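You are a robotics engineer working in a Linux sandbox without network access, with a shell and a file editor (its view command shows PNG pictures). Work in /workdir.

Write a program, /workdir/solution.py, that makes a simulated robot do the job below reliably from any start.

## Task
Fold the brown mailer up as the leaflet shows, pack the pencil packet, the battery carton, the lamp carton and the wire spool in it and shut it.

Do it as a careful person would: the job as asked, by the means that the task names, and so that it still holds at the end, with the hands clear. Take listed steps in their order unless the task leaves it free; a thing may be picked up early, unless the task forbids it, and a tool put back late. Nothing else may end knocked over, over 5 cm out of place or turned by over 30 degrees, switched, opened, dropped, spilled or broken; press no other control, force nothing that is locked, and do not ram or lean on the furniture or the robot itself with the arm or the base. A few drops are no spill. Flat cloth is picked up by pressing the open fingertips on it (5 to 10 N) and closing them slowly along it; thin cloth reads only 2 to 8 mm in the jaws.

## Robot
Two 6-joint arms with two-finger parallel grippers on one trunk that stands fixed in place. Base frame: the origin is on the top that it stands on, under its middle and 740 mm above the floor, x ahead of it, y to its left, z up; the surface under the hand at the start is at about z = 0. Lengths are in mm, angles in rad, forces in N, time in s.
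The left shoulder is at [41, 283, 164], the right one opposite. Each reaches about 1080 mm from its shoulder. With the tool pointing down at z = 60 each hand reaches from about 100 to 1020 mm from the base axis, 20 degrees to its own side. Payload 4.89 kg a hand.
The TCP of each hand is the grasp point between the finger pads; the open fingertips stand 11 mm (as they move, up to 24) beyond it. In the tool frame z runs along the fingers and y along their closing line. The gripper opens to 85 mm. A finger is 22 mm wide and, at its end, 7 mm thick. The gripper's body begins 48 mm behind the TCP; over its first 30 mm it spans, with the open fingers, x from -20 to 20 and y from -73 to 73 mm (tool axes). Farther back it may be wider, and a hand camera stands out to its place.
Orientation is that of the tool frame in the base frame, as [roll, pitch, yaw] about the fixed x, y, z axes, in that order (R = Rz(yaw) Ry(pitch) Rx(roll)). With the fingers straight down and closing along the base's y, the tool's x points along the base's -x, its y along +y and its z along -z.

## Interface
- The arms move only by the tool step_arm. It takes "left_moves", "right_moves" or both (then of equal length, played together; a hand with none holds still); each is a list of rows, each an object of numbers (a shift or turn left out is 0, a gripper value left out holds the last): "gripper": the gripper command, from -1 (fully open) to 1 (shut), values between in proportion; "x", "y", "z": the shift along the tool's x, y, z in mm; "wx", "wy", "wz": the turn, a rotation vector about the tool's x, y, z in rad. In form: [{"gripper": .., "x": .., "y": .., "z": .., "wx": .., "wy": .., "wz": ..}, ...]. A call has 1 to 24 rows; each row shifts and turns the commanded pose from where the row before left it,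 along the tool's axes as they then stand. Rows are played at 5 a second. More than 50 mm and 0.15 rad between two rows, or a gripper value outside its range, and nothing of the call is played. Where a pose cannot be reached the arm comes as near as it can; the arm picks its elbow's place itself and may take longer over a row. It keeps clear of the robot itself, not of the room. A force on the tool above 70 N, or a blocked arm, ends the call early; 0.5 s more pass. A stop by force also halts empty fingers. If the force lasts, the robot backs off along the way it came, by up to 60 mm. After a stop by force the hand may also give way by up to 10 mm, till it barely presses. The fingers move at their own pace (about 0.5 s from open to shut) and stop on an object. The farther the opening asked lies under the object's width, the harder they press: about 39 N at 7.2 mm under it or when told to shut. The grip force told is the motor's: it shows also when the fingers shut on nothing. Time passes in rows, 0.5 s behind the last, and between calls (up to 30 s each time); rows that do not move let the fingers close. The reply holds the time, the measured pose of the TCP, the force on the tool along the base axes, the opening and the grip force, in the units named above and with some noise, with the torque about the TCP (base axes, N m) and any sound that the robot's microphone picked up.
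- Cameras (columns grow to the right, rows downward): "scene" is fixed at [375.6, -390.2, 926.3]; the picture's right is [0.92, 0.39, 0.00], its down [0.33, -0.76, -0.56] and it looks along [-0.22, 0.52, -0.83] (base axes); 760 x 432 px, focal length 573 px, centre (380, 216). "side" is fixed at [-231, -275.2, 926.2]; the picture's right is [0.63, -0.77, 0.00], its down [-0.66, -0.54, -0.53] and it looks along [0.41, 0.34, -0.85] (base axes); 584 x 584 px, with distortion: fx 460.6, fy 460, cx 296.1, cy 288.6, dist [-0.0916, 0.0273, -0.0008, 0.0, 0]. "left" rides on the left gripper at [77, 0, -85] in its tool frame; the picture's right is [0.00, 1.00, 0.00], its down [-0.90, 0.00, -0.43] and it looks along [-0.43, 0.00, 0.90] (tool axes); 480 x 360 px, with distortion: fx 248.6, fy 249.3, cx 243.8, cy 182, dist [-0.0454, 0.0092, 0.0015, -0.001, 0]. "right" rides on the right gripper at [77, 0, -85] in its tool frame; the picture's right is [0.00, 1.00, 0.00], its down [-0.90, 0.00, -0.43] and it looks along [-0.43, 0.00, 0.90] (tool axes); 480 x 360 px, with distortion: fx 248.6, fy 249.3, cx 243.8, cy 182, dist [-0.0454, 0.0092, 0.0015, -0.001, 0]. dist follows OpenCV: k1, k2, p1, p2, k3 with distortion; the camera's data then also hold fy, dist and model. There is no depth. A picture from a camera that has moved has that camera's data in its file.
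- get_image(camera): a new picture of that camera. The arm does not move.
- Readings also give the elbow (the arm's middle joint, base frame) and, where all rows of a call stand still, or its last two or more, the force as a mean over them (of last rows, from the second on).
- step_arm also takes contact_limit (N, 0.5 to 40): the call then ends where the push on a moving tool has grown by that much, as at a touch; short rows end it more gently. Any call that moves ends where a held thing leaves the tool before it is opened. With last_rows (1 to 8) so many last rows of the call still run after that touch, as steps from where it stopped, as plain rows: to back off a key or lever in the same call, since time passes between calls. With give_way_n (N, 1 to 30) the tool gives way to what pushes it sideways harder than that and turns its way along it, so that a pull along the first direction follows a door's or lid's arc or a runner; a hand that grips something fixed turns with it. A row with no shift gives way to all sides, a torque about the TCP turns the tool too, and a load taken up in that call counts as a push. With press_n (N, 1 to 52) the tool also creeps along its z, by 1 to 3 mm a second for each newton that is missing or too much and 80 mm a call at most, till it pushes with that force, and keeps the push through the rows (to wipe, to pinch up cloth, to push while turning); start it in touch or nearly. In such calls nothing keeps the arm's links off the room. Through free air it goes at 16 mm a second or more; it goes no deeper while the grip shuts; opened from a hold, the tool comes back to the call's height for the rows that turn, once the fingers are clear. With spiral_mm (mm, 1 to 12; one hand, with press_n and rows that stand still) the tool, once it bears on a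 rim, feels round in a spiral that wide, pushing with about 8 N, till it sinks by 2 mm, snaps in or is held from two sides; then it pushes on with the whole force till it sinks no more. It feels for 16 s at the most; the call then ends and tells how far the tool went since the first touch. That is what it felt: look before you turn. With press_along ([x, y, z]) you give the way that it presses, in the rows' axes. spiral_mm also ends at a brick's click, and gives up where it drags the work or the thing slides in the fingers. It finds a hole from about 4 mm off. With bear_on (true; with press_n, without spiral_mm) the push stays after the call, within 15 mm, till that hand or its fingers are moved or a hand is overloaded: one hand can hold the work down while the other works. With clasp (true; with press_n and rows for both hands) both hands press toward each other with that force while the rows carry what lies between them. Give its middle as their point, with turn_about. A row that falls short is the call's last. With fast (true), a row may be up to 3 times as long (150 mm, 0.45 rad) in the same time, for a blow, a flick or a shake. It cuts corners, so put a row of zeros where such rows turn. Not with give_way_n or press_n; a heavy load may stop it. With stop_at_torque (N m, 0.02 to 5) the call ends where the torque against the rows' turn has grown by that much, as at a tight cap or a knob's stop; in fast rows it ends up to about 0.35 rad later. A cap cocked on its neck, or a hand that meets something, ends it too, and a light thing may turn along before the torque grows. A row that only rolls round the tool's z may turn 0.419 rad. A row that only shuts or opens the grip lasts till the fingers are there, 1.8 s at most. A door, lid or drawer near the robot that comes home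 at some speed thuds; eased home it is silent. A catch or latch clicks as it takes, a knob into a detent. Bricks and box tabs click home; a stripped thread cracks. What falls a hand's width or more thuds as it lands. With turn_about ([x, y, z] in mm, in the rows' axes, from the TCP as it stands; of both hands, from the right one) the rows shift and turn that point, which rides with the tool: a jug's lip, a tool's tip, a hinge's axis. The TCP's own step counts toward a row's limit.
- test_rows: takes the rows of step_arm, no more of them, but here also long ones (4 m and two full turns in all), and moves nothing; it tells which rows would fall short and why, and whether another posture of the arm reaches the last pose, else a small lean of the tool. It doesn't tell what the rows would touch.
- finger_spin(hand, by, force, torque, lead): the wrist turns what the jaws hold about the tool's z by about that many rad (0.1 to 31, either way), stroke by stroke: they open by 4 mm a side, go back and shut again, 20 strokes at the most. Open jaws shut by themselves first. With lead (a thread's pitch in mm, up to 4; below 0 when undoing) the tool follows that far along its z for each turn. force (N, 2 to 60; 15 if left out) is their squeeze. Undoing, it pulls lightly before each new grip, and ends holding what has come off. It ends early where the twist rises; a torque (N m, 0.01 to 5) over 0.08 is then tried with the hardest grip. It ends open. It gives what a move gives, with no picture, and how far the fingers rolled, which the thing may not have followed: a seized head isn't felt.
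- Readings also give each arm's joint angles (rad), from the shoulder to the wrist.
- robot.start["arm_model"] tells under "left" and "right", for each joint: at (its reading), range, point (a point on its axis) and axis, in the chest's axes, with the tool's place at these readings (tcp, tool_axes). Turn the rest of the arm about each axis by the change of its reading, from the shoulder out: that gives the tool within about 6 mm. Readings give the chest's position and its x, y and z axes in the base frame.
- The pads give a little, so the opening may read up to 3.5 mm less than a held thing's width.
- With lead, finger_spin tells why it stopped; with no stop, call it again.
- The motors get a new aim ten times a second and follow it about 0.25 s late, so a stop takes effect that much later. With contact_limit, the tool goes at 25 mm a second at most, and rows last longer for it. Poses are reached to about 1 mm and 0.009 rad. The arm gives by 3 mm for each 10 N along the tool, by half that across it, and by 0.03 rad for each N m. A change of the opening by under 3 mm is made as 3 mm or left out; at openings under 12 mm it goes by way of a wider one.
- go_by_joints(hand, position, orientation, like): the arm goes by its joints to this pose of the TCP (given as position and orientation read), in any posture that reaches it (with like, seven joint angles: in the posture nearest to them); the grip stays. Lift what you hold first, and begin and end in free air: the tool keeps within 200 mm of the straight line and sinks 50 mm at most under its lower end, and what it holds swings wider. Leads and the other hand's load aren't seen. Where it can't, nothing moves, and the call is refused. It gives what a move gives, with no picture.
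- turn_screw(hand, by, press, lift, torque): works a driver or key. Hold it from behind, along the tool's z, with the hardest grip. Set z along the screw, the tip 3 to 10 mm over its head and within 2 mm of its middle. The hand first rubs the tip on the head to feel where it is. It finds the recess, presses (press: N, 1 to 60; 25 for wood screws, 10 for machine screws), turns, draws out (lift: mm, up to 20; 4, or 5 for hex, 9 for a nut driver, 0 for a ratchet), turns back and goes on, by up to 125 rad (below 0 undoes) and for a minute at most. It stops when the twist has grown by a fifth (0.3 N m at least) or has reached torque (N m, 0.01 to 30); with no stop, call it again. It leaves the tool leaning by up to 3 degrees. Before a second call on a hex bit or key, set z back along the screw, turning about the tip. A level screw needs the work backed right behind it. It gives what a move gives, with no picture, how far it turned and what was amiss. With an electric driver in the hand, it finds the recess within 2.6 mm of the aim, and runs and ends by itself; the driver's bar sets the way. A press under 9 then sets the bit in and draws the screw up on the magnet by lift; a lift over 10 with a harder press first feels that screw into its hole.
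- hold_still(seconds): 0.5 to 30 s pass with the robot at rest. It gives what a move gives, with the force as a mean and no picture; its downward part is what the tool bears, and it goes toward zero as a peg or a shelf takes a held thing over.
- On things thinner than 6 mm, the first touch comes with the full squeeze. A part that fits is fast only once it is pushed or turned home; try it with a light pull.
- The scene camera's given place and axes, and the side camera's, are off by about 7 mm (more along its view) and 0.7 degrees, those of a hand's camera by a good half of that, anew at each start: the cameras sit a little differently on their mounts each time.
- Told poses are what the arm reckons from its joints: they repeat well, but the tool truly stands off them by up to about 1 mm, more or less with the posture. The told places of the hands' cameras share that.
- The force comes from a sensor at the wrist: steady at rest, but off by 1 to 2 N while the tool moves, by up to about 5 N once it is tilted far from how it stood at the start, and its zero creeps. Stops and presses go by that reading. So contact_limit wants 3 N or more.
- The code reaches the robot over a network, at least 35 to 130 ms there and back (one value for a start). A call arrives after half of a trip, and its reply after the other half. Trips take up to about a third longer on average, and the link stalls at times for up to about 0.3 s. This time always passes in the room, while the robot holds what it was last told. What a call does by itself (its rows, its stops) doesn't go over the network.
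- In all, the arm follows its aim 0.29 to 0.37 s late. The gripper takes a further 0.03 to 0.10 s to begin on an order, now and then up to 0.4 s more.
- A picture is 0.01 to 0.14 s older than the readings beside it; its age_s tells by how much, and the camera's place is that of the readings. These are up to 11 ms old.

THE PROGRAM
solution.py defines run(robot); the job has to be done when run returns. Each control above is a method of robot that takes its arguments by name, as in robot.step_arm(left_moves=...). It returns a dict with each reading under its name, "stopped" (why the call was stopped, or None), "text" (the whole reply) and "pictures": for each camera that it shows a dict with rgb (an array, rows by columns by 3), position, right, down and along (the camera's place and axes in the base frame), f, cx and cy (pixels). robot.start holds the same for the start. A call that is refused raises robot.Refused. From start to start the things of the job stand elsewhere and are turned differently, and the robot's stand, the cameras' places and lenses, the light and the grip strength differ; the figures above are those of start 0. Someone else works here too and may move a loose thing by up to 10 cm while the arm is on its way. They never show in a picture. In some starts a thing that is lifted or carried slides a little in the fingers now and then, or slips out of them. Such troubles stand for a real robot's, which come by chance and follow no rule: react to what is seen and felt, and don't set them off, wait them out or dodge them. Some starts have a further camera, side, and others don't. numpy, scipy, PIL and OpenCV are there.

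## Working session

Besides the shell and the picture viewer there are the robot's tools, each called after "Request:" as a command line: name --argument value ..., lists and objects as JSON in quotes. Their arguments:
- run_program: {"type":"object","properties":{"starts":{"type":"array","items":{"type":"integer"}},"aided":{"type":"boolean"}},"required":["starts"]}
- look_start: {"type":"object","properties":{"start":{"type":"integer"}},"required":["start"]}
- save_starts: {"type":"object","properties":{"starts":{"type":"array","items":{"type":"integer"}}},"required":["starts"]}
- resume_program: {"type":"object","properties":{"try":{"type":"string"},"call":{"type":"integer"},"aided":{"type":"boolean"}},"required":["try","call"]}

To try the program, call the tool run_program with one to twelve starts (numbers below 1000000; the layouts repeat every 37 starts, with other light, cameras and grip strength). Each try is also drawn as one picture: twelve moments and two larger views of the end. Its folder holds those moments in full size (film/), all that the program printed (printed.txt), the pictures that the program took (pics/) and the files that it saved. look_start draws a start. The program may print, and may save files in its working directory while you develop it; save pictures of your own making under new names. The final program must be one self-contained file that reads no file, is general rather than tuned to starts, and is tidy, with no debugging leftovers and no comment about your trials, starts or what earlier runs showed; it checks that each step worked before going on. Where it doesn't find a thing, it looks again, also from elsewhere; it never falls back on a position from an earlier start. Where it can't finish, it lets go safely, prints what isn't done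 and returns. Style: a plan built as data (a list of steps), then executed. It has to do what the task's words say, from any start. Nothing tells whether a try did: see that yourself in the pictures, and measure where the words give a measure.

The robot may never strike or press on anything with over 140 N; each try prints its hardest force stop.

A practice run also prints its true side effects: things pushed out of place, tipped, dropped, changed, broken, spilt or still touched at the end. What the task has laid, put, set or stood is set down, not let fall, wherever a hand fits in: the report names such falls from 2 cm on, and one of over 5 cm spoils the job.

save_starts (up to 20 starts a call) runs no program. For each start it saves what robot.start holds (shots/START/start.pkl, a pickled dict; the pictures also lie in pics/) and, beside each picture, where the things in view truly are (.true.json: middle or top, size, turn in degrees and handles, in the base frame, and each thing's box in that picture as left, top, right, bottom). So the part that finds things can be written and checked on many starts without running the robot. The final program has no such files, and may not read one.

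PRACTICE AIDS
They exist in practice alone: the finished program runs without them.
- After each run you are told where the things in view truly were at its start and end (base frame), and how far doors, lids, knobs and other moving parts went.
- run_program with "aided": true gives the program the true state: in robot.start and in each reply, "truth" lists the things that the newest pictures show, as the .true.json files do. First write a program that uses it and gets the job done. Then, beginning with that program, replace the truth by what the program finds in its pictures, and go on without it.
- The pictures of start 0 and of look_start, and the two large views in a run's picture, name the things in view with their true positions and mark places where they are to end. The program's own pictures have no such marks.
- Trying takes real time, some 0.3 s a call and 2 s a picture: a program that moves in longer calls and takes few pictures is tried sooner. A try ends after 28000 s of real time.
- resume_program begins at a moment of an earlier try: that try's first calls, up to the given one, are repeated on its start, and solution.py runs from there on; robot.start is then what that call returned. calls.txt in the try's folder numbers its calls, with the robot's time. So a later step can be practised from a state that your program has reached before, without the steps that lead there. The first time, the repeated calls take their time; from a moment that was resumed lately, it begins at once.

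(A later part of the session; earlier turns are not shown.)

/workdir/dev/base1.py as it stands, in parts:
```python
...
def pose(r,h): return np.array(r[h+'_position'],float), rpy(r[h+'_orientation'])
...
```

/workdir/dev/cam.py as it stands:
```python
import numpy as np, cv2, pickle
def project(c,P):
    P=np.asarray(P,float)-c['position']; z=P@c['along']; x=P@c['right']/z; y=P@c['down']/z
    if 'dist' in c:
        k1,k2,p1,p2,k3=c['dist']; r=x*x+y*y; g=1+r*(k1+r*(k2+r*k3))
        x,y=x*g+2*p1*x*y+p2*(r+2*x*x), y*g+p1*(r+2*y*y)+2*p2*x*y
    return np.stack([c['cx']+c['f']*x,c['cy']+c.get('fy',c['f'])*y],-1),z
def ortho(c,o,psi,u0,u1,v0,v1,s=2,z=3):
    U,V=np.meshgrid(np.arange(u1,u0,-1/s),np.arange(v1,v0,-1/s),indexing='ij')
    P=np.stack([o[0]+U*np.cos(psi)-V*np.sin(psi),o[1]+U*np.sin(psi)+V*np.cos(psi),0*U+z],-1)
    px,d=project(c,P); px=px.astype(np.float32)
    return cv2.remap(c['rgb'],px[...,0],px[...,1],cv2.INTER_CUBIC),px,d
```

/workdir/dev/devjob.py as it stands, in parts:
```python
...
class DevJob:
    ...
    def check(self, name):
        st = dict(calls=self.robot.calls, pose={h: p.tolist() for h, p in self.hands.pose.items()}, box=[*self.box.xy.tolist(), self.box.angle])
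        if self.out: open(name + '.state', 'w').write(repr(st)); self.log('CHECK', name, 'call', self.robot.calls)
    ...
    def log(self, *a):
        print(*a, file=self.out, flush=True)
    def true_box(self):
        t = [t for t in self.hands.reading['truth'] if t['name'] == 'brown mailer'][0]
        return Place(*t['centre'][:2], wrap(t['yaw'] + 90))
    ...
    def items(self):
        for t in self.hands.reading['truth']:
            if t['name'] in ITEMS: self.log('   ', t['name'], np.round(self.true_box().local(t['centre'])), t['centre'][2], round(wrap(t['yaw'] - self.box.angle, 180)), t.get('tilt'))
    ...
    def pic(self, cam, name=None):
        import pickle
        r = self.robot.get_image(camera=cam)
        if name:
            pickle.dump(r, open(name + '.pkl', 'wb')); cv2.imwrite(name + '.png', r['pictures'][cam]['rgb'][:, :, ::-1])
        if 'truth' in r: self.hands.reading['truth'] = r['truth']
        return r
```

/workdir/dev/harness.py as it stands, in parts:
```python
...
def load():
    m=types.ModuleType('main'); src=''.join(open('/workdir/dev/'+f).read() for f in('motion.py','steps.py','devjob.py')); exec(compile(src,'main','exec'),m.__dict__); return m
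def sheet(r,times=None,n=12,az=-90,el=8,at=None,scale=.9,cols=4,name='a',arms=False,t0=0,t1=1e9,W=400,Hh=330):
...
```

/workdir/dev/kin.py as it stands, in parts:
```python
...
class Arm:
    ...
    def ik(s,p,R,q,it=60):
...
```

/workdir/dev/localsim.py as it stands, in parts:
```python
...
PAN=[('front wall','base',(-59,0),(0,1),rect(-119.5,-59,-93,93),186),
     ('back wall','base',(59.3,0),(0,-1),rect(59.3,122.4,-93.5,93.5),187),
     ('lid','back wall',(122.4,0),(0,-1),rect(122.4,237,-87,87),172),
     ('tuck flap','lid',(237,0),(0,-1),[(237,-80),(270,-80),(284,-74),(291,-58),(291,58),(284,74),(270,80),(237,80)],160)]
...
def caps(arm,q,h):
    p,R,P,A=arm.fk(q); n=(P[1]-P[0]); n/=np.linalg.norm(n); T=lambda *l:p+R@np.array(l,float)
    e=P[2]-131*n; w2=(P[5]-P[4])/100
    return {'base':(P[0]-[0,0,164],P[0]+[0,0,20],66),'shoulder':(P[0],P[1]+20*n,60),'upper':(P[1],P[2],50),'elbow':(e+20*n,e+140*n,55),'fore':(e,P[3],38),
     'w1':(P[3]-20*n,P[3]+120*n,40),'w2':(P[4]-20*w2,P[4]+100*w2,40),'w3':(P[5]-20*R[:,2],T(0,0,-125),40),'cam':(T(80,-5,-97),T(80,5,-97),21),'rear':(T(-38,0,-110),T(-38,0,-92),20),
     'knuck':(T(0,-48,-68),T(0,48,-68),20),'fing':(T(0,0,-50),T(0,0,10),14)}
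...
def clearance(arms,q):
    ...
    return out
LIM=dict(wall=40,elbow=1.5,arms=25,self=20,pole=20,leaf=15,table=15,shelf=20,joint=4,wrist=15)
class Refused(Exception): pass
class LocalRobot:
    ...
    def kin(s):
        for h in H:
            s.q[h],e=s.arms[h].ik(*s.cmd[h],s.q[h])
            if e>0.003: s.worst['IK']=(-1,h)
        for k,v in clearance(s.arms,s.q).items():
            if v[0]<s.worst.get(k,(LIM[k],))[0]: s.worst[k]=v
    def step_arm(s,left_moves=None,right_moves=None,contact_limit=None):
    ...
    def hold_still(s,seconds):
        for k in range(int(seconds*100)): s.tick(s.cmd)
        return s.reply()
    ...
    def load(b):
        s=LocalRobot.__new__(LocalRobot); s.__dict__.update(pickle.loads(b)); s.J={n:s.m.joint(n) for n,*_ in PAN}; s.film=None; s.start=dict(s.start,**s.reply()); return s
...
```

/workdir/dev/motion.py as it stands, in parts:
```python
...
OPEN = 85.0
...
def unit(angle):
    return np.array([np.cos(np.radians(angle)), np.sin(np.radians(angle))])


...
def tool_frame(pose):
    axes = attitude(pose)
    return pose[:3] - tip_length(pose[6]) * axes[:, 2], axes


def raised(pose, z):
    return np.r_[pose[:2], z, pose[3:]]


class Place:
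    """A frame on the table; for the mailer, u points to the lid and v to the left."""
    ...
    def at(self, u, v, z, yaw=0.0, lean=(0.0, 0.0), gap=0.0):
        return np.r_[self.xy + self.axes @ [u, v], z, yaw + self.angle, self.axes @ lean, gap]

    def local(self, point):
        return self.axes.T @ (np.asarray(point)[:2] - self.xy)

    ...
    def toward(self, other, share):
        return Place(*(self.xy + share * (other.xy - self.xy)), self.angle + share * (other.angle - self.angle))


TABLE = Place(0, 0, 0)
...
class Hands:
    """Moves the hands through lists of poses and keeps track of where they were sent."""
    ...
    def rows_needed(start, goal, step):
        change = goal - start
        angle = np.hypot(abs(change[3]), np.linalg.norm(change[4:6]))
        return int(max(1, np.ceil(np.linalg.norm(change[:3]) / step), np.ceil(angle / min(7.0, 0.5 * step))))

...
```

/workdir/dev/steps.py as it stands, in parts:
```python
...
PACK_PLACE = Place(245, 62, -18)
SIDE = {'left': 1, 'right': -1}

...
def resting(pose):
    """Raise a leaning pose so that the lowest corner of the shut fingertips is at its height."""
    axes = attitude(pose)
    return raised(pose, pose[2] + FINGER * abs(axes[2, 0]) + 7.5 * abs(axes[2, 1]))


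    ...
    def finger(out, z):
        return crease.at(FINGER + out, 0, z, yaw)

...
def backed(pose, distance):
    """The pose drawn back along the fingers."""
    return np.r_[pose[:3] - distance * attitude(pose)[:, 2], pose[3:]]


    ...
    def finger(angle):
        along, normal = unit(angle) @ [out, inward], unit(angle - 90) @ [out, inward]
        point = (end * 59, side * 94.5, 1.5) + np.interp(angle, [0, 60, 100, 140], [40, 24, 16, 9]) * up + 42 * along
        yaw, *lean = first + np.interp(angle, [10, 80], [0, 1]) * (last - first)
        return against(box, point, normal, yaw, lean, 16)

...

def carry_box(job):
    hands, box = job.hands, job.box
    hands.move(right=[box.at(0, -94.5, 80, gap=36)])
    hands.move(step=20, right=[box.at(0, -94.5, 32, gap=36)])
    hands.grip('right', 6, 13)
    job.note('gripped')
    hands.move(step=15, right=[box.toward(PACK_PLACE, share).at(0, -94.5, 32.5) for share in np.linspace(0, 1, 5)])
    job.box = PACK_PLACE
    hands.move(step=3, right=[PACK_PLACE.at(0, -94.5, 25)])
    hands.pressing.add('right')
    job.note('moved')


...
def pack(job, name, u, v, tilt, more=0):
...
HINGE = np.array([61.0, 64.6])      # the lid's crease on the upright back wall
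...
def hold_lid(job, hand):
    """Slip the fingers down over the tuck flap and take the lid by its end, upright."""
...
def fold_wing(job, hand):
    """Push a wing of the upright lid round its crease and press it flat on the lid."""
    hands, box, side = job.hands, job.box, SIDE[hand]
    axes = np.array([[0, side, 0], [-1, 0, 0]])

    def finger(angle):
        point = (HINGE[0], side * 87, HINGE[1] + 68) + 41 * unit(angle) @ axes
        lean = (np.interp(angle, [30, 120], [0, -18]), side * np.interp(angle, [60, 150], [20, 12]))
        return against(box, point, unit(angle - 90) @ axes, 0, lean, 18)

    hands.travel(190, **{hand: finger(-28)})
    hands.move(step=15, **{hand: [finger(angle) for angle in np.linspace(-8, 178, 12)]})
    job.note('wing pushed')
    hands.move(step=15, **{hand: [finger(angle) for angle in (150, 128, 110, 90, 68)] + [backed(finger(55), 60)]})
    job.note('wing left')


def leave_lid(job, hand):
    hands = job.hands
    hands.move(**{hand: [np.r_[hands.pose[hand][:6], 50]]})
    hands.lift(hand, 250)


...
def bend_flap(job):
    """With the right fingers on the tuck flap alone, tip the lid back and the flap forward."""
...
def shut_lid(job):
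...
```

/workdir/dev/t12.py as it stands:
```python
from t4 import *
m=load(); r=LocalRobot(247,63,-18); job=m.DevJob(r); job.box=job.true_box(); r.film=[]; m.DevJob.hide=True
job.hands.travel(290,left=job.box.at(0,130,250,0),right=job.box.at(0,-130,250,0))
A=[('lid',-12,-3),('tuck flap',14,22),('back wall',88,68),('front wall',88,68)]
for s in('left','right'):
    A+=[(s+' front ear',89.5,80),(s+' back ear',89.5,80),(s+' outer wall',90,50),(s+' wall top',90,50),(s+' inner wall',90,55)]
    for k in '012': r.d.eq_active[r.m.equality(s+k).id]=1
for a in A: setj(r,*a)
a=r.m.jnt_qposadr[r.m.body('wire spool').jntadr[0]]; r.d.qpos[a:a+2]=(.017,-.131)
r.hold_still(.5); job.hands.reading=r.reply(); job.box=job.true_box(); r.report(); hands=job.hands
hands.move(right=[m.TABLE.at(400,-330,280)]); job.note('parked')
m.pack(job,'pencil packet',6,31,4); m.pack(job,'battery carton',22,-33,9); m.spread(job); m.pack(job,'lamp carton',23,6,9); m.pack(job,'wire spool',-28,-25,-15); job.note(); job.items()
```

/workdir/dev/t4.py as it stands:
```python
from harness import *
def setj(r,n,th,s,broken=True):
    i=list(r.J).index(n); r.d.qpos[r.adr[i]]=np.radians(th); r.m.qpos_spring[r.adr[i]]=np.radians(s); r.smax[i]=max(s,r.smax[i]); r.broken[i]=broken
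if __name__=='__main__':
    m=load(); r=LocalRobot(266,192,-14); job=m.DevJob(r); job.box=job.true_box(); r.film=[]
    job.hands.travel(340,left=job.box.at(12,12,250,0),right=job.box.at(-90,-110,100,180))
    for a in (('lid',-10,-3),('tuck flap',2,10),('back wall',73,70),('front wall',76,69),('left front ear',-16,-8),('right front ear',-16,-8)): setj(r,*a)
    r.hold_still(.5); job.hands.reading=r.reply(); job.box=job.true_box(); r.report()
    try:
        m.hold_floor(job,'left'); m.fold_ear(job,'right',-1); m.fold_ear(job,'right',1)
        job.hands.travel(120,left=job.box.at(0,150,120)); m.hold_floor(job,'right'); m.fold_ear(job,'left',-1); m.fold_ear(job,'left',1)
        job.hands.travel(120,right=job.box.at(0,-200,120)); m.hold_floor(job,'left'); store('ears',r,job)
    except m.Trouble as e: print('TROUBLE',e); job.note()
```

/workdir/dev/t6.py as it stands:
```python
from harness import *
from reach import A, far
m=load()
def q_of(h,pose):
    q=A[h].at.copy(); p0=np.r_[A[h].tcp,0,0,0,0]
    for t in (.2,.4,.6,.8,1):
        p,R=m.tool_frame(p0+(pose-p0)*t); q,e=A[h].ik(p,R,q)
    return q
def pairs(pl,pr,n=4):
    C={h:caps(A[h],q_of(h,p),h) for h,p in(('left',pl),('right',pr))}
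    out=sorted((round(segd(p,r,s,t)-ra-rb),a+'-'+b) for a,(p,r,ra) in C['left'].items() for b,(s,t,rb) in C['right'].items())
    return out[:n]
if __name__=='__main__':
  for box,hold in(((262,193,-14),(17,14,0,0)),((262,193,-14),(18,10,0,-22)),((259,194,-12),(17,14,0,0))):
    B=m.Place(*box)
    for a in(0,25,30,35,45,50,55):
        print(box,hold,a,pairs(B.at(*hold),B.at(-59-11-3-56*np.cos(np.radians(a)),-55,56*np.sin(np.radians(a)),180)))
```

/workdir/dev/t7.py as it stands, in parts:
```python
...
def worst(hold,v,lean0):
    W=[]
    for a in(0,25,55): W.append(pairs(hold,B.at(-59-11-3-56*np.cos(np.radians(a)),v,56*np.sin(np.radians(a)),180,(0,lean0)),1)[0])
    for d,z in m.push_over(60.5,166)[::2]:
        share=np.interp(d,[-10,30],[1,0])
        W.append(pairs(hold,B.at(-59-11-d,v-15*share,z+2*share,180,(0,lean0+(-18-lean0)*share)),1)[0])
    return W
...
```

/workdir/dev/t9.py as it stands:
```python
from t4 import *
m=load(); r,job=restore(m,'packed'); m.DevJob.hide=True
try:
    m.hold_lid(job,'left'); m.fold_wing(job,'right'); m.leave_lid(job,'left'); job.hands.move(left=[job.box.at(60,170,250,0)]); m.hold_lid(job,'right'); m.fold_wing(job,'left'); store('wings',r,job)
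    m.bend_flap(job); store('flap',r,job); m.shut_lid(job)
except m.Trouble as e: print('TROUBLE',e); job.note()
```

```bash
cd /workdir/dev; python3 - <<'E'
s=open('localsim.py').read()
s=s.replace("""        for k,v in clearance(s.arms,s.q).items():
""","""        pts=[]
        for n,par,hg,a,poly,L in PAN[2:4]:
            B=s.d.body(n); P=np.array(poly,float)-hg; P=np.vstack([P+(np.roll(P,1,0)-P)*t for t in(0,.25,.5,.75)]); pts.append(B.xpos*1000+np.c_[P,0*P[:,0]]@B.xmat.reshape(3,3).T)
        pts=np.vstack(pts); cl=clearance(s.arms,s.q)
        for h in H:
            c=caps(s.arms[h],s.q[h],h)
            for n in('fore','w1','w2'):
                a,b,r=c[n]; t=np.clip((pts-a)@(b-a)/((b-a)@(b-a)),0,1); dd=np.linalg.norm(pts-a-t[:,None]*(b-a),axis=1).min()-r
                if dd<cl.get('card',(1e9,))[0]: cl['card']=(dd,h[0]+':'+n)
        for k,v in cl.items():
""")
s=s.replace("LIM=dict(","LIM=dict(card=20,")
open('localsim.py','w').write(s)
E
python3 t12.py | cut -c1-220 | head -4; python3 t9.py | cut -c1-250; tail -12 ../runs/057_start2/calls.txt
```

```text
5.5 parked (247 63 1|-18 t0) fw=78 l=-5 tf=20 L[0 0 0] R[0 0 0]  F0/0   !! wall=-24(r:elbow)
11.2 gripped pencil packet (247 63 1|-18 t0) fw=79 l=-5 tf=20 L[0 0 0]w31.5/39 R[0 0 0]  F0/0 pencil packet<lpad>  !! card=-2(l:w1)
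15.6 over (247 63 1|-18 t0) fw=79 l=-5 tf=20 L[0 0 0]w31.5/39 R[0 0 0]  F1/0 pencil packet<lpad>
18.4 down 9.8 (247 63 1|-18 t0) fw=79 l=-5 tf=20 L[0 0 1]w31.5/39 R[0 0 0]  F4/0 pencil packet<lpad>
12.7 lid held (247 63 1|-18 t0) fw=79 l=2 L[1 0 2]w2.6/39 R[0 0 0]  F2/0 tuck flap<llnk,lpad> lid<lpad>  !! wall=-7(r:elbow)
17.9 wing pushed (248 63 2|-17 t0) fw=79 l=6 tf=-1 rlw=170 L[12  6  2]w3.1/39 R[-13  -6  -3]  F14/14 lid<lpad> tuck flap<lpad> right lid wing<rbrk,rpad>  !! wall=-17(r:elbow)
21.2 wing left (248 63 1|-18 t0) fw=79 l=1 rlw=96 L[1 1 2]w2.6/39 R[0 0 0]  F13/13 lid<lpad> tuck flap<lpad> right lid wing<rbrk,rpad>  !! wall=-55(r:elbow)
36.2 lid held (248 63 1|-18 t0) fw=79 l=1 rlw=96 L[0 0 0] R[0 0 2]w2.6/39  F1/2 lid<lpad,rpad> tuck flap<lpad,rlnk,rpad>  !! wall=-66(r:elbow)
41.4 wing pushed (248 62 2|-19 t0) fw=79 l=5 tf=-1 llw=170 rlw=95 L[-7 12 -3] R[  6 -12   2]w3.0/39  F14/14 lid<rpad> tuck flap<rpad> left lid wing<lbrk,lpad>
44.7 wing left (248 63 1|-18 t0) fw=79 l=1 llw=96 rlw=95 L[0 0 0] R[ 0 -1  2]w2.6/39  F13/13 lid<rpad> tuck flap<rpad> left lid wing<lbrk,lpad>
TROUBLE the right fingers shut to -2 mm
48.2  (236 67 3|-18 t1) fw=79 l=-2 tf=5 llw=95 rlw=95 L[0 0 0] R[ 0  0 -1]  F0/2 lid<rpad> tuck flap<rpad>
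262 520.8 s get_image
263 523.6 s step_arm
264 526.3 s step_arm
265 526.4 s get_image
266 529.0 s step_arm
267 530.4 s step_arm
268 532.4 s step_arm
269 534.2 s step_arm
270 535.4 s step_arm
271 537.4 s step_arm
272 540.8 s step_arm
273 544.8 s step_arm
```

View /workdir/runs/057_start2/film.png

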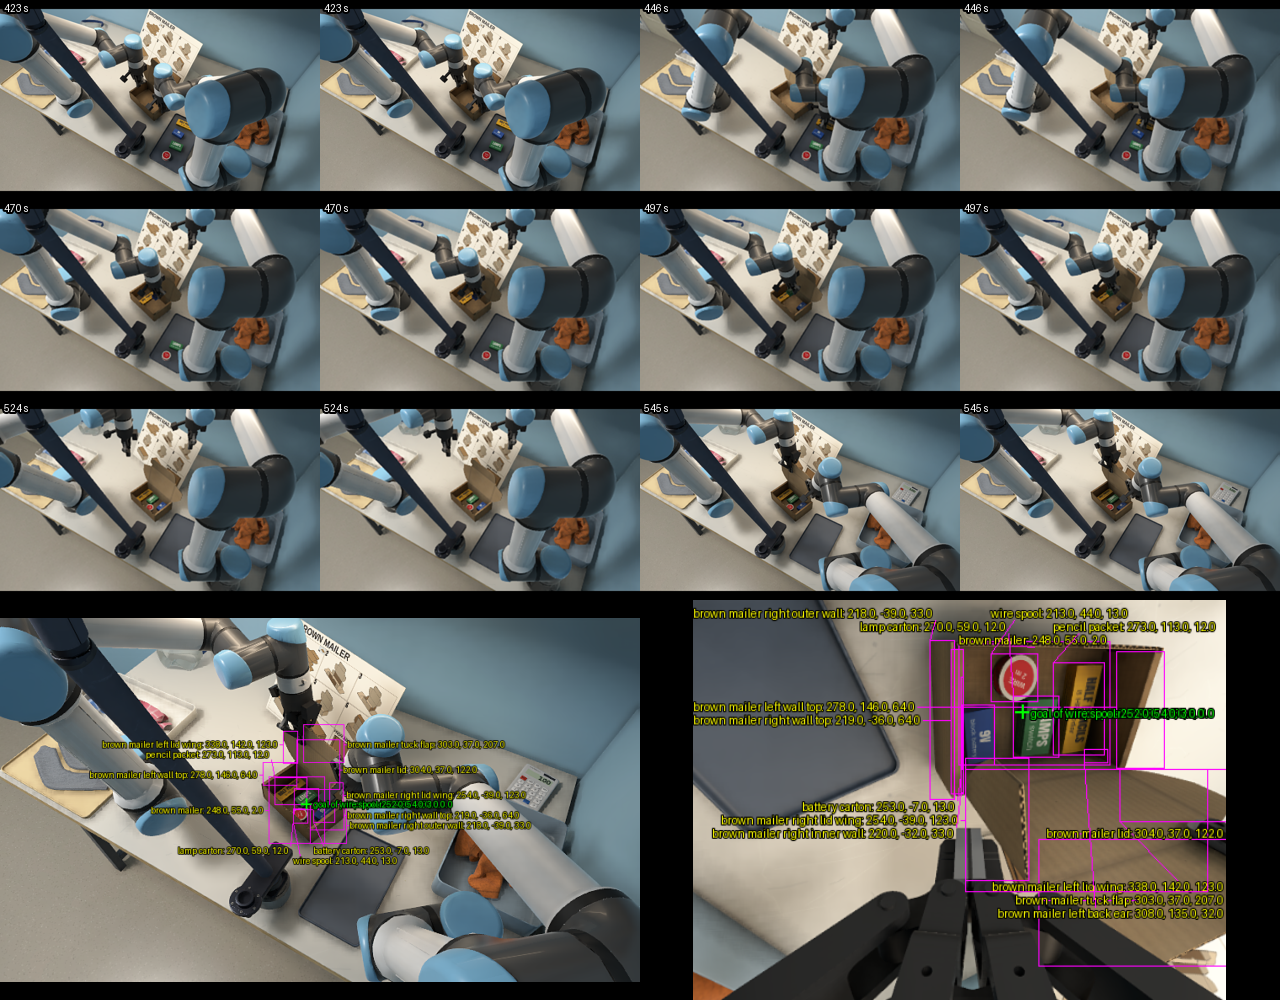

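```bash
cd /workdir/dev; cat > t14.py <<'E'
from cam import *
ims=[]
for s in range(20):
    st=pickle.load(open(f'/workdir/shots/{s}/start.pkl','rb'))
    if 'side' not in st['pictures']: print(s,'no side'); continue
    c=st['pictures']['side']; c={k:(np.array(v) if k in('position','right','down','along') else v) for k,v in c.items()}
    im,_,_=ortho(c,(0,0),0,-200,900,-900,-300,s=0.4,z=0)
    im=im.copy()
    for y in (-600,-700): cv2.line(im,(int((-300-y)*.4),0),(int((-300-y)*.4),440),(255,0,0),1)
    cv2.putText(im,str(s),(3,15),0,.5,(255,255,0)); ims.append(im[:300])
while len(ims)%7: ims.append(ims[0]*0)
cv2.imwrite('/workdir/tmp/a.png',np.vstack([np.hstack(ims[i:i+7]) for i in range(0,len(ims),7)])[:,:,::-1])
E
python3 t14.py
cat > ../solution.py <<'E'
def run(robot):
    print(robot.start['right_joint angles'], robot.start['right_position'], file=open('log.txt','w'))
E
```

```text
(no output)
```

View /workdir/tmp/a.png

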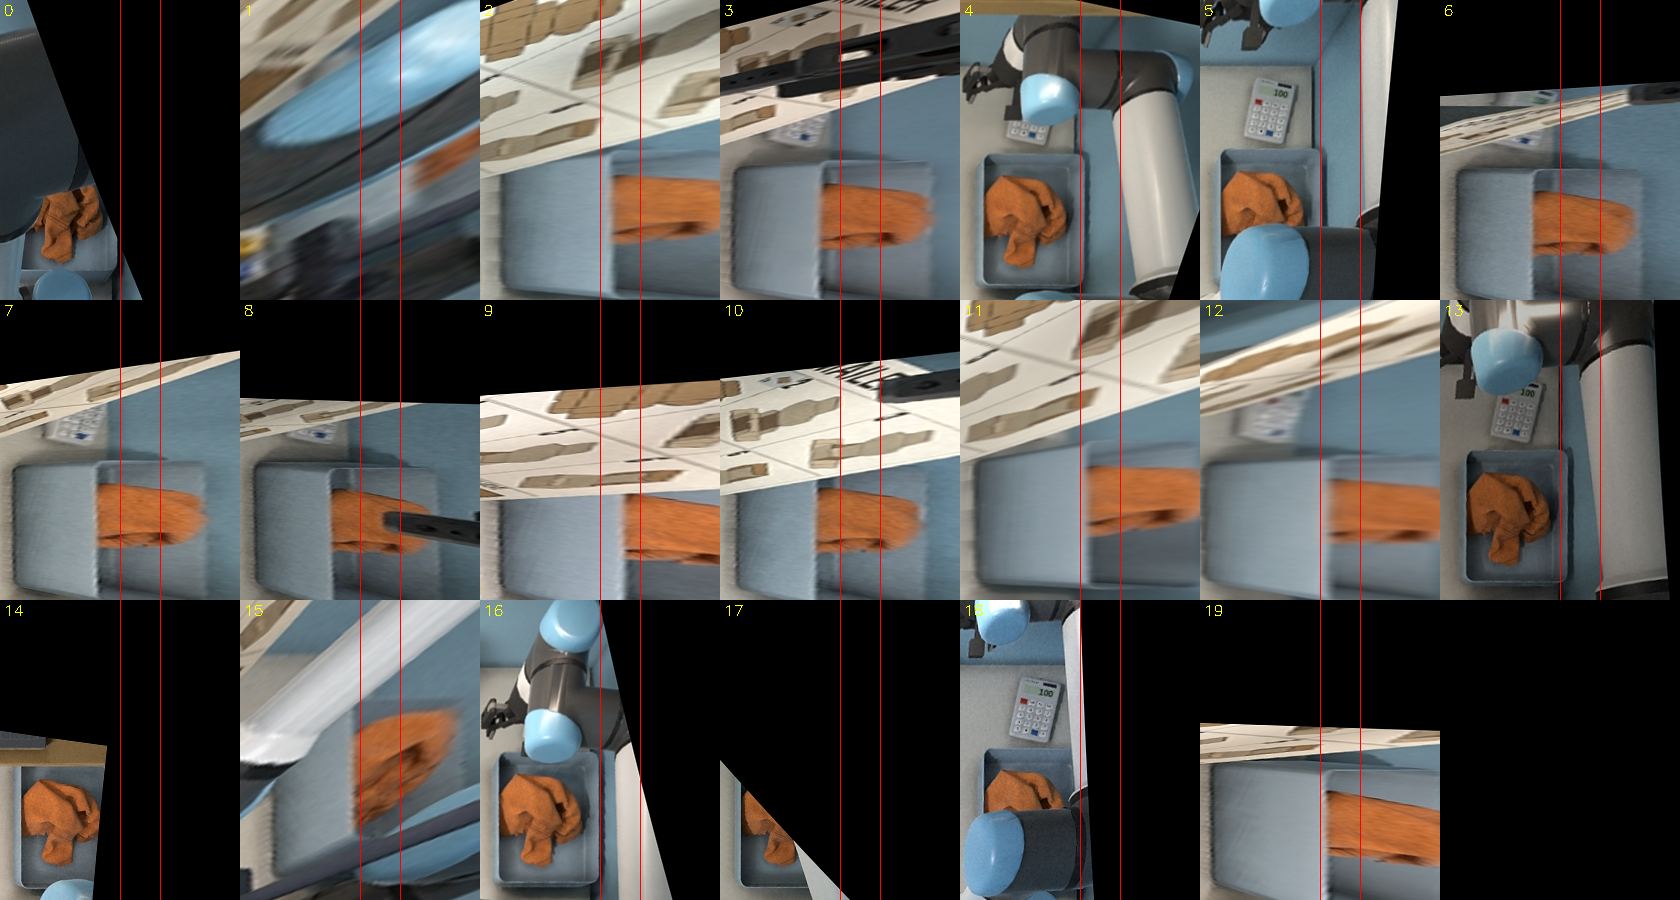

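```bash
cd /workdir; python3 - <<'E'
import json,glob
for s in range(20):
    T={}
    for f in glob.glob(f'shots/{s}/pics/*.true.json'):
        for t in json.load(open(f))['things']: T[t['name']]=t
    print(s,[(n[:8],t.get('centre',[0])[:2],t.get('yaw')) for n,t in T.items() if 'mailer' not in n and n not in('pencil packet','battery carton','lamp carton','wire spool','orange t-shirt')][:4])
E
```

```text
0 [('grey wor', [555.0, 155.0], -90.0), ('spindle ', [475.0, -131.0], 90.0), ('locking ', [475.0, -73.0], -90.0), ('rotor hu', [475.0, -15.0], -90.0)]
1 [('calculat', [620.0, -475.0], -102.0), ('shirt tu', [340.0, -455.0], 0.0)]
2 [('calculat', [620.0, -475.0], -102.0)]
3 [('locking ', [475.0, -73.0], -90.0), ('rotor hu', [475.0, -15.0], -90.0)]
4 [('calculat', [620.0, -475.0], -102.0), ('shirt tu', [340.0, -455.0], 0.0), ('grey wor', [555.0, 155.0], -90.0), ('tower ba', [555.0, 155.0], -90.0)]
5 [('calculat', [620.0, -475.0], -102.0), ('shirt tu', [340.0, -455.0], 0.0)]
6 [('calculat', [620.0, -475.0], -102.0), ('shirt tu', [340.0, -455.0], 0.0)]
7 [('grey wor', [555.0, 155.0], -90.0), ('calculat', [620.0, -475.0], -102.0), ('shirt tu', [340.0, -455.0], 0.0)]
8 [('calculat', [620.0, -475.0], -102.0), ('shirt tu', [340.0, -455.0], 0.0)]
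9 [('calculat', [620.0, -475.0], -102.0), ('shirt tu', [340.0, -455.0], 0.0)]
10 [('calculat', [620.0, -475.0], -102.0), ('shirt tu', [340.0, -455.0], 0.0)]
11 [('calculat', [620.0, -475.0], -102.0), ('shirt tu', [340.0, -455.0], 0.0)]
12 []
13 [('spindle ', [475.0, -131.0], 90.0), ('locking ', [475.0, -73.0], -90.0), ('shirt tu', [340.0, -455.0], 0.0), ('calculat', [620.0, -475.0], -102.0)]
14 [('calculat', [620.0, -475.0], -102.0), ('grey wor', [555.0, 155.0], -90.0), ('shirt tu', [340.0, -455.0], 0.0)]
15 [('calculat', [620.0, -475.0], -102.0), ('wind sco', [589.0, -136.0], -1.0)]
16 [('shirt tu', [340.0, -455.0], 0.0), ('calculat', [620.0, -475.0], -102.0)]
17 [('locking ', [475.0, -73.0], -90.0), ('rotor hu', [475.0, -15.0], -90.0), ('safety g', [610.0, 775.0], -70.0), ('grey wor', [555.0, 155.0], -90.0)]
18 [('calculat', [620.0, -475.0], -102.0), ('shirt tu', [340.0, -455.0], 0.0)]
19 [('calculat', [620.0, -475.0], -102.0), ('shirt tu', [340.0, -455.0], 0.0), ('grey wor', [555.0, 155.0], -90.0)]
```

```bash
cd /workdir/dev; sed -i 's/LIM=dict(card=20,wall=40,/LIM=dict(card=15,wall=12,/' localsim.py
cat > dry.py <<'E'
from t6 import *
class Dry:
    """kinematics only"""
    def __init__(s,m,box,left,right):
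        s.box=box; s.hands=s; s.m=m; s.pose=dict(left=np.array(left,float),right=np.array(right,float)); s.q={h:q_of(h,s.pose[h]) for h in H}; s.worst={}; s.out=[]; s.pressing=set(); s.extra=None
    def move(s,step=45,touch=None,**paths):
        for goals in zip(*paths.values()):
            n=max(s.m.Hands.rows_needed(s.pose[h],g,45) for h,g in zip(paths,goals)); a=dict(s.pose)
            for k in range(1,n+1):
                for h,g in zip(paths,goals):
                    s.pose[h]=a[h]+(g-a[h])*k/n; s.q[h],e=A[h].ik(*s.m.tool_frame(s.pose[h]),s.q[h])
                    if e>.003: s.worst['IK']=(-1,h)
                cl=clearance(A,s.q)
                if s.extra is not None:
                    for h in H:
                        c=caps(A[h],s.q[h],h)
                        for nm in('fore','w1','w2'):
                            p,b,r=c[nm]; t=np.clip((s.extra-p)@(b-p)/((b-p)@(b-p)),0,1); dd=np.linalg.norm(s.extra-p-t[:,None]*(b-p),axis=1).min()-r
                            if dd<cl.get('card',(1e9,))[0]: cl['card']=(dd,h[0]+':'+nm)
                for key,v in cl.items():
                    if v[0]<s.worst.get(key,(LIM[key],))[0]: s.worst[key]=v
    def travel(s,over,**g): s.m.Hands.travel(s,over,**g)
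    def lift(s,h,z): s.m.Hands.lift(s,h,z)
    def grip(s,h,*a): s.pose[h]=np.r_[s.pose[h][:6],0]
    def press(s,h,*a): s.move(**{h:[s.m.resting(s.m.raised(s.pose[h],3))]}); return 0
    def opening(s,h): return 3
    def note(s,t=''):
        if s.worst: s.out.append(t[:14]+': '+' '.join(f'{k}={v[0]:.0f}({v[1]})' for k,v in s.worst.items()))
        s.worst={}
E
cat > t15.py <<'E'
from dry import *
import sys
from multiprocessing import Pool
def go(p):
    B=m.Place(*p); j=Dry(m,B,B.at(0,100,250),B.at(30,-140,200))
    m.hold_lid(j,'left'); m.fold_wing(j,'right'); m.leave_lid(j,'left'); j.move(left=[B.at(60,170,250,0)]); m.hold_lid(j,'right'); m.fold_wing(j,'left'); m.bend_flap(j); m.shut_lid(j)
    return p,j.out
with Pool(4) as P:
    for p,o in P.map(go,[(245,62,-18),(270,100,-10),(280,110,0),(280,100,-18),(285,80,0),(280,130,-18),(280,110,10),(290,90,-10)]): print(p,*o,sep='\n    ')
E
nproc; time python3 t15.py
```

```text
2
(245, 62, -18)
    lid held: wall=-4(r:elbow)
    wing pushed: wall=-19(r:elbow)
    wing left: wall=-57(r:elbow)
    lid held: wall=-67(r:elbow)
    flap bent: self=4(r:cam-w1)
    flap left: self=19(r:cam-w1)
(270, 100, -10)
    wing left: wall=-12(r:elbow)
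    lid held: wall=-26(r:elbow)
    flap bent: self=3(r:cam-w1)
    flap left: self=15(r:cam-w1)
(280, 110, 0)
    lid held: wall=-0(r:fore)
    flap bent: self=15(r:cam-w1)
(280, 100, -18)
    wing left: wall=-18(r:elbow)
    lid held: wall=-32(r:elbow)
    flap bent: self=3(r:cam-w1)
    flap left: self=17(r:cam-w1)
(285, 80, 0)
    wing left: wall=3(r:fore)
    lid held: wall=-7(r:fore)
    flap bent: self=18(r:cam-w1)
    (62, 50, 40, 1: leaf=9(r:knuck)
(280, 130, -18)
    wing left: wall=3(r:elbow)
    lid held: wall=-15(r:elbow)
    flap bent: self=4(r:cam-w1)
    flap left: self=19(r:cam-w1)
(280, 110, 10)
    steadied: elbow=-2(l)
    flap bent: elbow=-2(l)
    flap left: elbow=-2(l)
    (62, 50, 40, 1: elbow=-2(l)
    (80, 60, 40, 1: elbow=-2(l)
    (95, 66, 40, 1: elbow=-2(l)
    (108, 76, 40, : elbow=-2(l)
    (118, 90, 39, : elbow=-2(l)
    (126, 102, 37,: elbow=-2(l)
    (135, 110, 35,: elbow=-2(l)
    (145, 112, 33,: elbow=-2(l)
    (153, 112, 31,: elbow=-2(l)
    (159, 111, 29,: elbow=-2(l)
(290, 90, -10)
    wing left: wall=-7(r:fore)
    lid held: wall=-19(r:fore)
    flap bent: self=5(r:cam-w1)
    flap left: self=16(r:cam-w1)
    (62, 50, 40, 1: leaf=4(r:knuck)
real	0m6.979s
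user	0m12.757s
sys	0m0.191s
```

```bash
cd /workdir/dev; python3 - <<'E'
s=open('steps.py').read()
s=s.replace("""[finger(angle) for angle in (150, 128, 110, 90, 68)] + [backed(finger(55), 60)]})
    job.note('wing left')""","""[finger(angle) for angle in (150, 128, 110, 90, 72)] + [box.at(45, side * 135, 150, 0, (0, side * 8))]})
    hands.move(**{hand: [box.at(62, side * 120, 215), box.at(70, side * 105, 250)]})
    job.note('wing left')""")
s=s.replace("def carry_box(job):","def carry_box(job, place):").replace("box.toward(PACK_PLACE, share)","box.toward(place, share)").replace("job.box = PACK_PLACE","job.box = place").replace("[PACK_PLACE.at(0, -94.5, 25)]","[place.at(0, -94.5, 25)]")
open('steps.py','w').write(s)
E
cat > t15.py <<'E'
from dry import *
import sys
from multiprocessing import Pool
def go(p):
    B=m.Place(*p); j=Dry(m,B,B.at(-60,-40,120),m.TABLE.at(440,-50,292,-60))
    j.extra=np.array([B.at(u,v,z)[:3] for u,z in((85,177),(85,230)) for v in np.linspace(-80,80,9)]+[B.at(80,v,160)[:3] for v in(-139,139)])
    for it,a in(((232,-182,-86),(6,31,4)),((210,-141,-88),(6,31,4)),((227,-150,-88),(6,31,4)),((164,-138,-94),(22,-33,9)),((30,-150,20),(-28,-25,-14,-6))):
        j.find=lambda n:m.Place(*it); m.pack(j,'pencil packet',*a)
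    j.extra=None; j.move(left=[B.at(-40,60,150,0), B.at(0,110,250,-45)]); j.move(right=[B.at(90,-150,250,0)]); j.note('ready')
    m.hold_lid(j,'left'); m.fold_wing(j,'right'); m.leave_lid(j,'left'); j.move(left=[B.at(70,150,250,0)]); m.hold_lid(j,'right'); m.fold_wing(j,'left'); m.bend_flap(j); m.shut_lid(j)
    return p,j.out
with Pool(2) as P:
    for p,o in P.map(go,[(270,100,-10),(270,110,0),(280,130,-18),(270,130,-10),(260,120,-5),(260,140,-15)]): print(p,*o[:8],sep='\n    ')
E
time python3 t15.py
```

```text
(270, 100, -10)
    gripped pencil: card=7(l:w1)
    gripped pencil: card=14(l:w1)
    flap held: arms=20(knuck-rear)
    steadied: arms=20(knuck-rear)
    flap bent: self=3(r:cam-w1)
    flap left: self=15(r:cam-w1)
(270, 110, 0)
    flap held: arms=20(knuck-rear)
    steadied: arms=20(knuck-rear) elbow=1(l)
    flap bent: elbow=1(l) self=14(r:cam-w1)
    flap left: elbow=1(l)
    (62, 50, 40, 1: elbow=1(l)
    (80, 60, 40, 1: elbow=1(l)
    (95, 66, 40, 1: elbow=1(l)
    (108, 76, 40, : elbow=1(l)
(280, 130, -18)
    gripped pencil: card=15(l:w1)
    gripped pencil: card=9(l:w1)
    flap held: arms=20(knuck-rear)
    steadied: arms=20(knuck-rear)
    flap bent: self=4(r:cam-w1)
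    flap left: self=19(r:cam-w1)
(270, 130, -10)
    gripped pencil: card=12(l:w1)
    flap held: arms=20(knuck-rear)
    steadied: arms=20(knuck-rear)
    flap bent: self=2(r:cam-w1)
    flap left: self=15(r:cam-w1)
(260, 120, -5)
    gripped pencil: card=10(l:w1)
    flap held: arms=20(knuck-rear)
    steadied: arms=20(knuck-rear)
    flap bent: self=6(r:cam-w1)
    flap left: self=17(r:cam-w1)
(260, 140, -15)
    gripped pencil: card=8(l:w1)
    gripped pencil: card=2(l:w1)
    flap held: arms=20(knuck-rear)
    steadied: arms=20(knuck-rear)
    flap bent: self=4(r:cam-w1)
    flap left: self=18(r:cam-w1)
real	0m10.098s
user	0m18.870s
sys	0m0.190s
```

```bash
cd /workdir/dev; python3 - <<'E'
s=open('steps.py').read()
s=s.replace("SIDE = {'left'","SHUT_PLACE = Place(270, 105, -6)\nSIDE = {'left'")
open('steps.py','w').write(s)
E
./mk 057 packed <<'E'
job.hide=True; job.pic('side'); job.box=job.true_box(); box=job.box
hands.move(left=[box.at(40,180,250,-45)], right=[box.at(0,-110,130,0)]); carry_box(job,SHUT_PLACE); hands.move(right=[np.r_[hands.pose['right'][:6],24]]); hands.lift('right',90); box=job.box
hands.move(right=[box.at(0,-170,110),box.at(90,-170,190)]); job.pic('side'); job.box=box=job.true_box(); job.check('moved')
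hold_lid(job,'left'); fold_wing(job,'right'); leave_lid(job,'left'); hands.move(left=[job.box.at(70,170,250,0)]); job.box=job.true_box(); hold_lid(job,'right'); fold_wing(job,'left'); job.check('wings'); job.box=job.true_box()
hands.move(left=[job.box.at(0,150,200,-90)])
bend_flap(job); job.check('flap'); job.box=job.true_box(); shut_lid(job); job.check('tucked')
E
```

```text
(no output)
```

Request:
resume_program --try "057_start2" --call 264 --aided true

```text
start 2: the program ran to its end; ended at 622 s after 53 calls; force stops 0; side effects: kit box lid is still touched; kit box flap is still touched; kit box left side is still touched; kit box left roll is still touched; picture: runs/058_start2/film.png
truly, at the start (base frame, mm): brown mailer middle [158.0, 210.0, 2.0], turned -99.0 degrees; pencil packet middle [211.0, -168.0, 13.0], turned -87.0 degrees; brown mailer inside top [162.0, 209.0, 3.0], turned -99.0 degrees; battery carton middle [149.0, -156.0, 14.0], turned -95.0 degrees; lamp carton middle [86.0, -178.0, 13.0], turned -84.0 degrees; wire spool middle [21.0, -159.0, 14.0], turned -90.0 degrees; mailer leaflet middle [551.0, 135.0, 133.0], turned -109.0 degrees; brown mailer tuck flap middle [420.0, 169.0, 2.0], turned to -0.0 degrees (shut 90.0, open 0.0); brown mailer lid middle [335.0, 182.0, 2.0], turned to -0.0 degrees (shut 90.0, open 0.0); brown mailer left lid wing middle [353.0, 291.0, 2.0], turned to 0.0 degrees (shut 90.0, open 0.0); brown mailer right lid wing middle [319.0, 73.0, 2.0], turned to 0.0 degrees (shut 90.0, open 0.0); calculator middle [620.0, -475.0, 10.0], turned -102.0 degrees; brown mailer back wall middle [248.0, 196.0, 2.0], turned to -0.0 degrees (shut 90.0, open 0.0); brown mailer left back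 ear middle [265.0, 316.0, 2.0], turned to 0.0 degrees (shut 90.0, open 0.0); brown mailer right back ear middle [227.0, 76.0, 2.0], turned to 0.0 degrees (shut 90.0, open 0.0); orange t-shirt middle [359.0, -441.0, 39.0], its own corners (two of the hem, then the upper outer ends) [[419.0, -417.0, 5.0], [368.0, -464.0, 5.0], [251.0, -430.0, 5.0], [334.0, -402.0, 5.0]], the middle of its top edge [343.0, -419.0, 80.0], 17% lying open
truly, at the end (base frame, mm): brown mailer middle [273.0, 105.0, 2.0], turned -96.0 degrees; brown mailer inside top [277.0, 105.0, 3.0], turned -96.0 degrees; battery carton middle [288.0, 45.0, 13.0], turned 0.0 degrees; wire spool middle [234.0, 88.0, 13.0], turned -117.0 degrees; brown mailer left wall top middle [282.0, 199.0, 64.0], turned to 93.5 degrees (shut 90.0, open 0.0); brown mailer left lid wing middle [278.0, 192.0, 67.0], turned to 89.1 degrees (shut 90.0, open 0.0); brown mailer tuck flap middle [226.0, 110.0, 83.0], turned to 111.1 degrees (shut 90.0, open 0.0); brown mailer lid middle [279.0, 104.0, 88.0], turned to 66.5 degrees (shut 90.0, open 0.0); brown mailer left outer wall middle [282.0, 203.0, 33.0], turned to 90.4 degrees (shut 90.0, open 0.0); brown mailer left inner wall middle [282.0, 196.0, 33.0], turned to 85.8 degrees (shut 90.0, open 0.0); brown mailer left front ear middle [249.0, 203.0, 32.0], turned to 89.9 degrees (shut 90.0, open 0.0); brown mailer right lid wing middle [261.0, 19.0, 67.0], turned to 89.3 degrees (shut 90.0, open 0.0); brown mailer front wall middle [214.0, 111.0, 33.0], turned to 89.5 degrees (shut 90.0, open 0.0); brown mailer right wall top middle [263.0, 10.0, 64.0], turned to 91.0 degrees (shut 90.0, open 0.0); brown mailer right front ear middle [230.0, 14.0, 32.0], turned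 to 89.5 degrees (shut 90.0, open 0.0); brown mailer right inner wall middle [263.0, 14.0, 33.0], turned to 88.3 degrees (shut 90.0, open 0.0)
truly, parts that move: brown mailer tuck flap turns from 90 (shut) to 0 (open) degrees: -0 at the start, -0 to 117 on the way, 111.1 at the end; brown mailer lid turns from 90 (shut) to 0 (open) degrees: -0 at the start, -57.4 to 66.5 on the way, 66.5 at the end; brown mailer left lid wing turns from 90 (shut) to 0 (open) degrees: 0 at the start, 0 to 172 on the way, 89.1 at the end; brown mailer right lid wing turns from 90 (shut) to 0 (open) degrees: 0 at the start, 0 to 172 on the way, 89.3 at the end; brown mailer back wall turns from 90 (shut) to 0 (open) degrees: -0 at the start, -0 to 90.8 on the way, 90.5 at the end; brown mailer left back ear turns from 90 (shut) to 0 (open) degrees: 0 at the start, 0 to 0 on the way, 0 at the end; brown mailer right back ear turns from 90 (shut) to 0 (open) degrees: 0 at the start, 0 to 89.7 on the way, 89.5 at the end; brown mailer right wall top turns from 90 (shut) to 0 (open) degrees: 92.6 at the start, 91 to 92.9 on the way, 91 at the end
```

```bash
/workdir/dev/L
```

```text
531.4 gripped (245 56 2|-18 t0) l=-13 L[0 0 1] R[0 0 0]w9.6/45  
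535.4 moved (271 106 2|-6 t0) l=-13 tf=15 L[0 0 1] R[-4 -4 20]w9.6/45  
CHECK moved call 275
548.8 lid held (269 106 2|-6 t0) tf=2 l=-2 L[0 0 1]w3.3/40 R[0 0 0]  
554.2 wing pushed (275 105 2|-5 t0) rlw=172 tf=1 L[4 3 0]w3.3/40 R[-4 -3  0]  
558.5 wing left (273 105 2|-6 t0) l=-1 rlw=89 L[0 0 2]w2.7/40 R[0 0 0]  
574.9 lid held (272 106 2|-6 t0) tf=2 rlw=89 l=-2 L[0 0 0] R[ 0 -1  0]w3.3/40  
580.3 wing pushed (277 106 2|-7 t0) llw=172 tf=1 l=-1 rlw=89 L[-2  2 -1] R[ 3 -3  0]w3.3/40  
584.7 wing left (275 106 2|-6 t0) tf=1 rlw=89 l=-1 llw=89 L[0 0 0] R[1 0 1]w2.7/40  
CHECK wings call 296
592.2 flap held (274 106 2|-6 t0) tf=2 l=-3 rlw=89 llw=89 L[0 0 1] R[2 0 0]w2.7/40  
596.6 steadied (271 106 2|-6 t0) tf=4 llw=89 l=-4 rlw=89 L[-3  1 16] R[1 0 0]w2.7/40  
599.8 flap bent (273 105 2|-6 t0) tf=117 rlw=89 l=-57 llw=89 L[ 1  1 14] R[1 4 2]w2.7/40  
604.6 flap left (273 105 2|-6 t0) llw=89 tf=59 rlw=89 l=-16 L[ 0  1 13] R[2 0 0]  
CHECK flap call 306
609.0 (62, 50, 40, 10) (272 105 2|-6 t0) tf=59 llw=89 l=-16 rlw=89 L[ 0  1 12] R[ 1  0 -1]  
610.8 (80, 60, 40, 10) (272 105 2|-6 t0) tf=59 llw=89 l=-9 rlw=89 L[ 0  1 13] R[ 1  0 -1]  
613.0 (95, 66, 40, 10) (272 105 2|-6 t0) tf=63 llw=89 l=5 rlw=89 L[ 0  1 13] R[1 0 0]  
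614.6 (108, 76, 40, 8) (272 105 2|-6 t0) tf=75 llw=89 l=17 rlw=89 L[ 0  1 13] R[1 0 1]  
616.0 (118, 90, 39, 4) (272 105 2|-6 t0) tf=91 llw=89 l=26 rlw=89 L[ 0  1 12] R[0 0 2]  
617.2 (126, 102, 37, -2) (272 105 2|-6 t0) llw=89 tf=102 l=34 rlw=89 L[ 0  1 13] R[-1  0  2]  
618.4 (135, 110, 35, -8) (273 105 2|-6 t0) llw=89 tf=110 l=42 rlw=89 L[ 1  0 12] R[-1  1  3]  
619.6 (145, 112, 33, -14) (273 105 2|-6 t0) llw=89 tf=112 l=51 rlw=89 L[ 0  1 12] R[-1  2  4]w44.4/3  
620.8 (153, 112, 31, -18) (273 105 2|-6 t0) llw=89 tf=112 l=60 rlw=89 L[ 0  0 12] R[-2  1  4]w44.7/4  
621.8 (159, 111, 29, -20) (273 105 2|-6 t0) llw=89 tf=111 l=66 rlw=89 L[ 0  1 12] R[-3  0  5]w44.7/3  
CHECK tucked call 317
```

```bash
cd /workdir/dev
./mk 058 tucked <<'E'
job.hide=True; job.pic('side'); box=job.box; hands.pressing.add('left')
job.log(np.round(box.local(hands.pose['right']),1), hands.pose['right'].round(1))
def on_lid(lid, along, lean, gap):
    u,z = HINGE + along*unit(lid) + 1.5*unit(lid-90) - gap/2*unit(-lean)
    return box.at(u,-25,z,90,(lean,0),gap)
for p in ((162,78,-20,46),(165,80,-14,52),(170,84,-7,58),(175,88,0,62),(178,88,0,62),(180,88,0,62),(182,88,0,62)):
    hands.move(step=8,right=[on_lid(*p)]); job.note(str(p))
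job.check('down')
hands.move(step=2,right=[on_lid(176,88,0,62)]); job.note('eased'); hands.lift('right',100); job.note('off')
hands.move(right=[box.at(-42,-25,80,90)]); hands.move(step=2,right=[box.at(-42,-25,62,90)]); job.note('pressed'); hands.move(step=2,right=[box.at(-42,-25,59,90)]); job.note('pressed'); hands.lift('right',100); job.note('off')
hands.lift('left',100); job.note('left off'); hands.reading=robot.hold_still(seconds=10); job.note('later'); hands.move(right=[box.at(0,-60,220,0,gap=OPEN)],left=[box.at(0,200,200,-90)]); job.pic('right','end')
E
```

```text
(no output)
```

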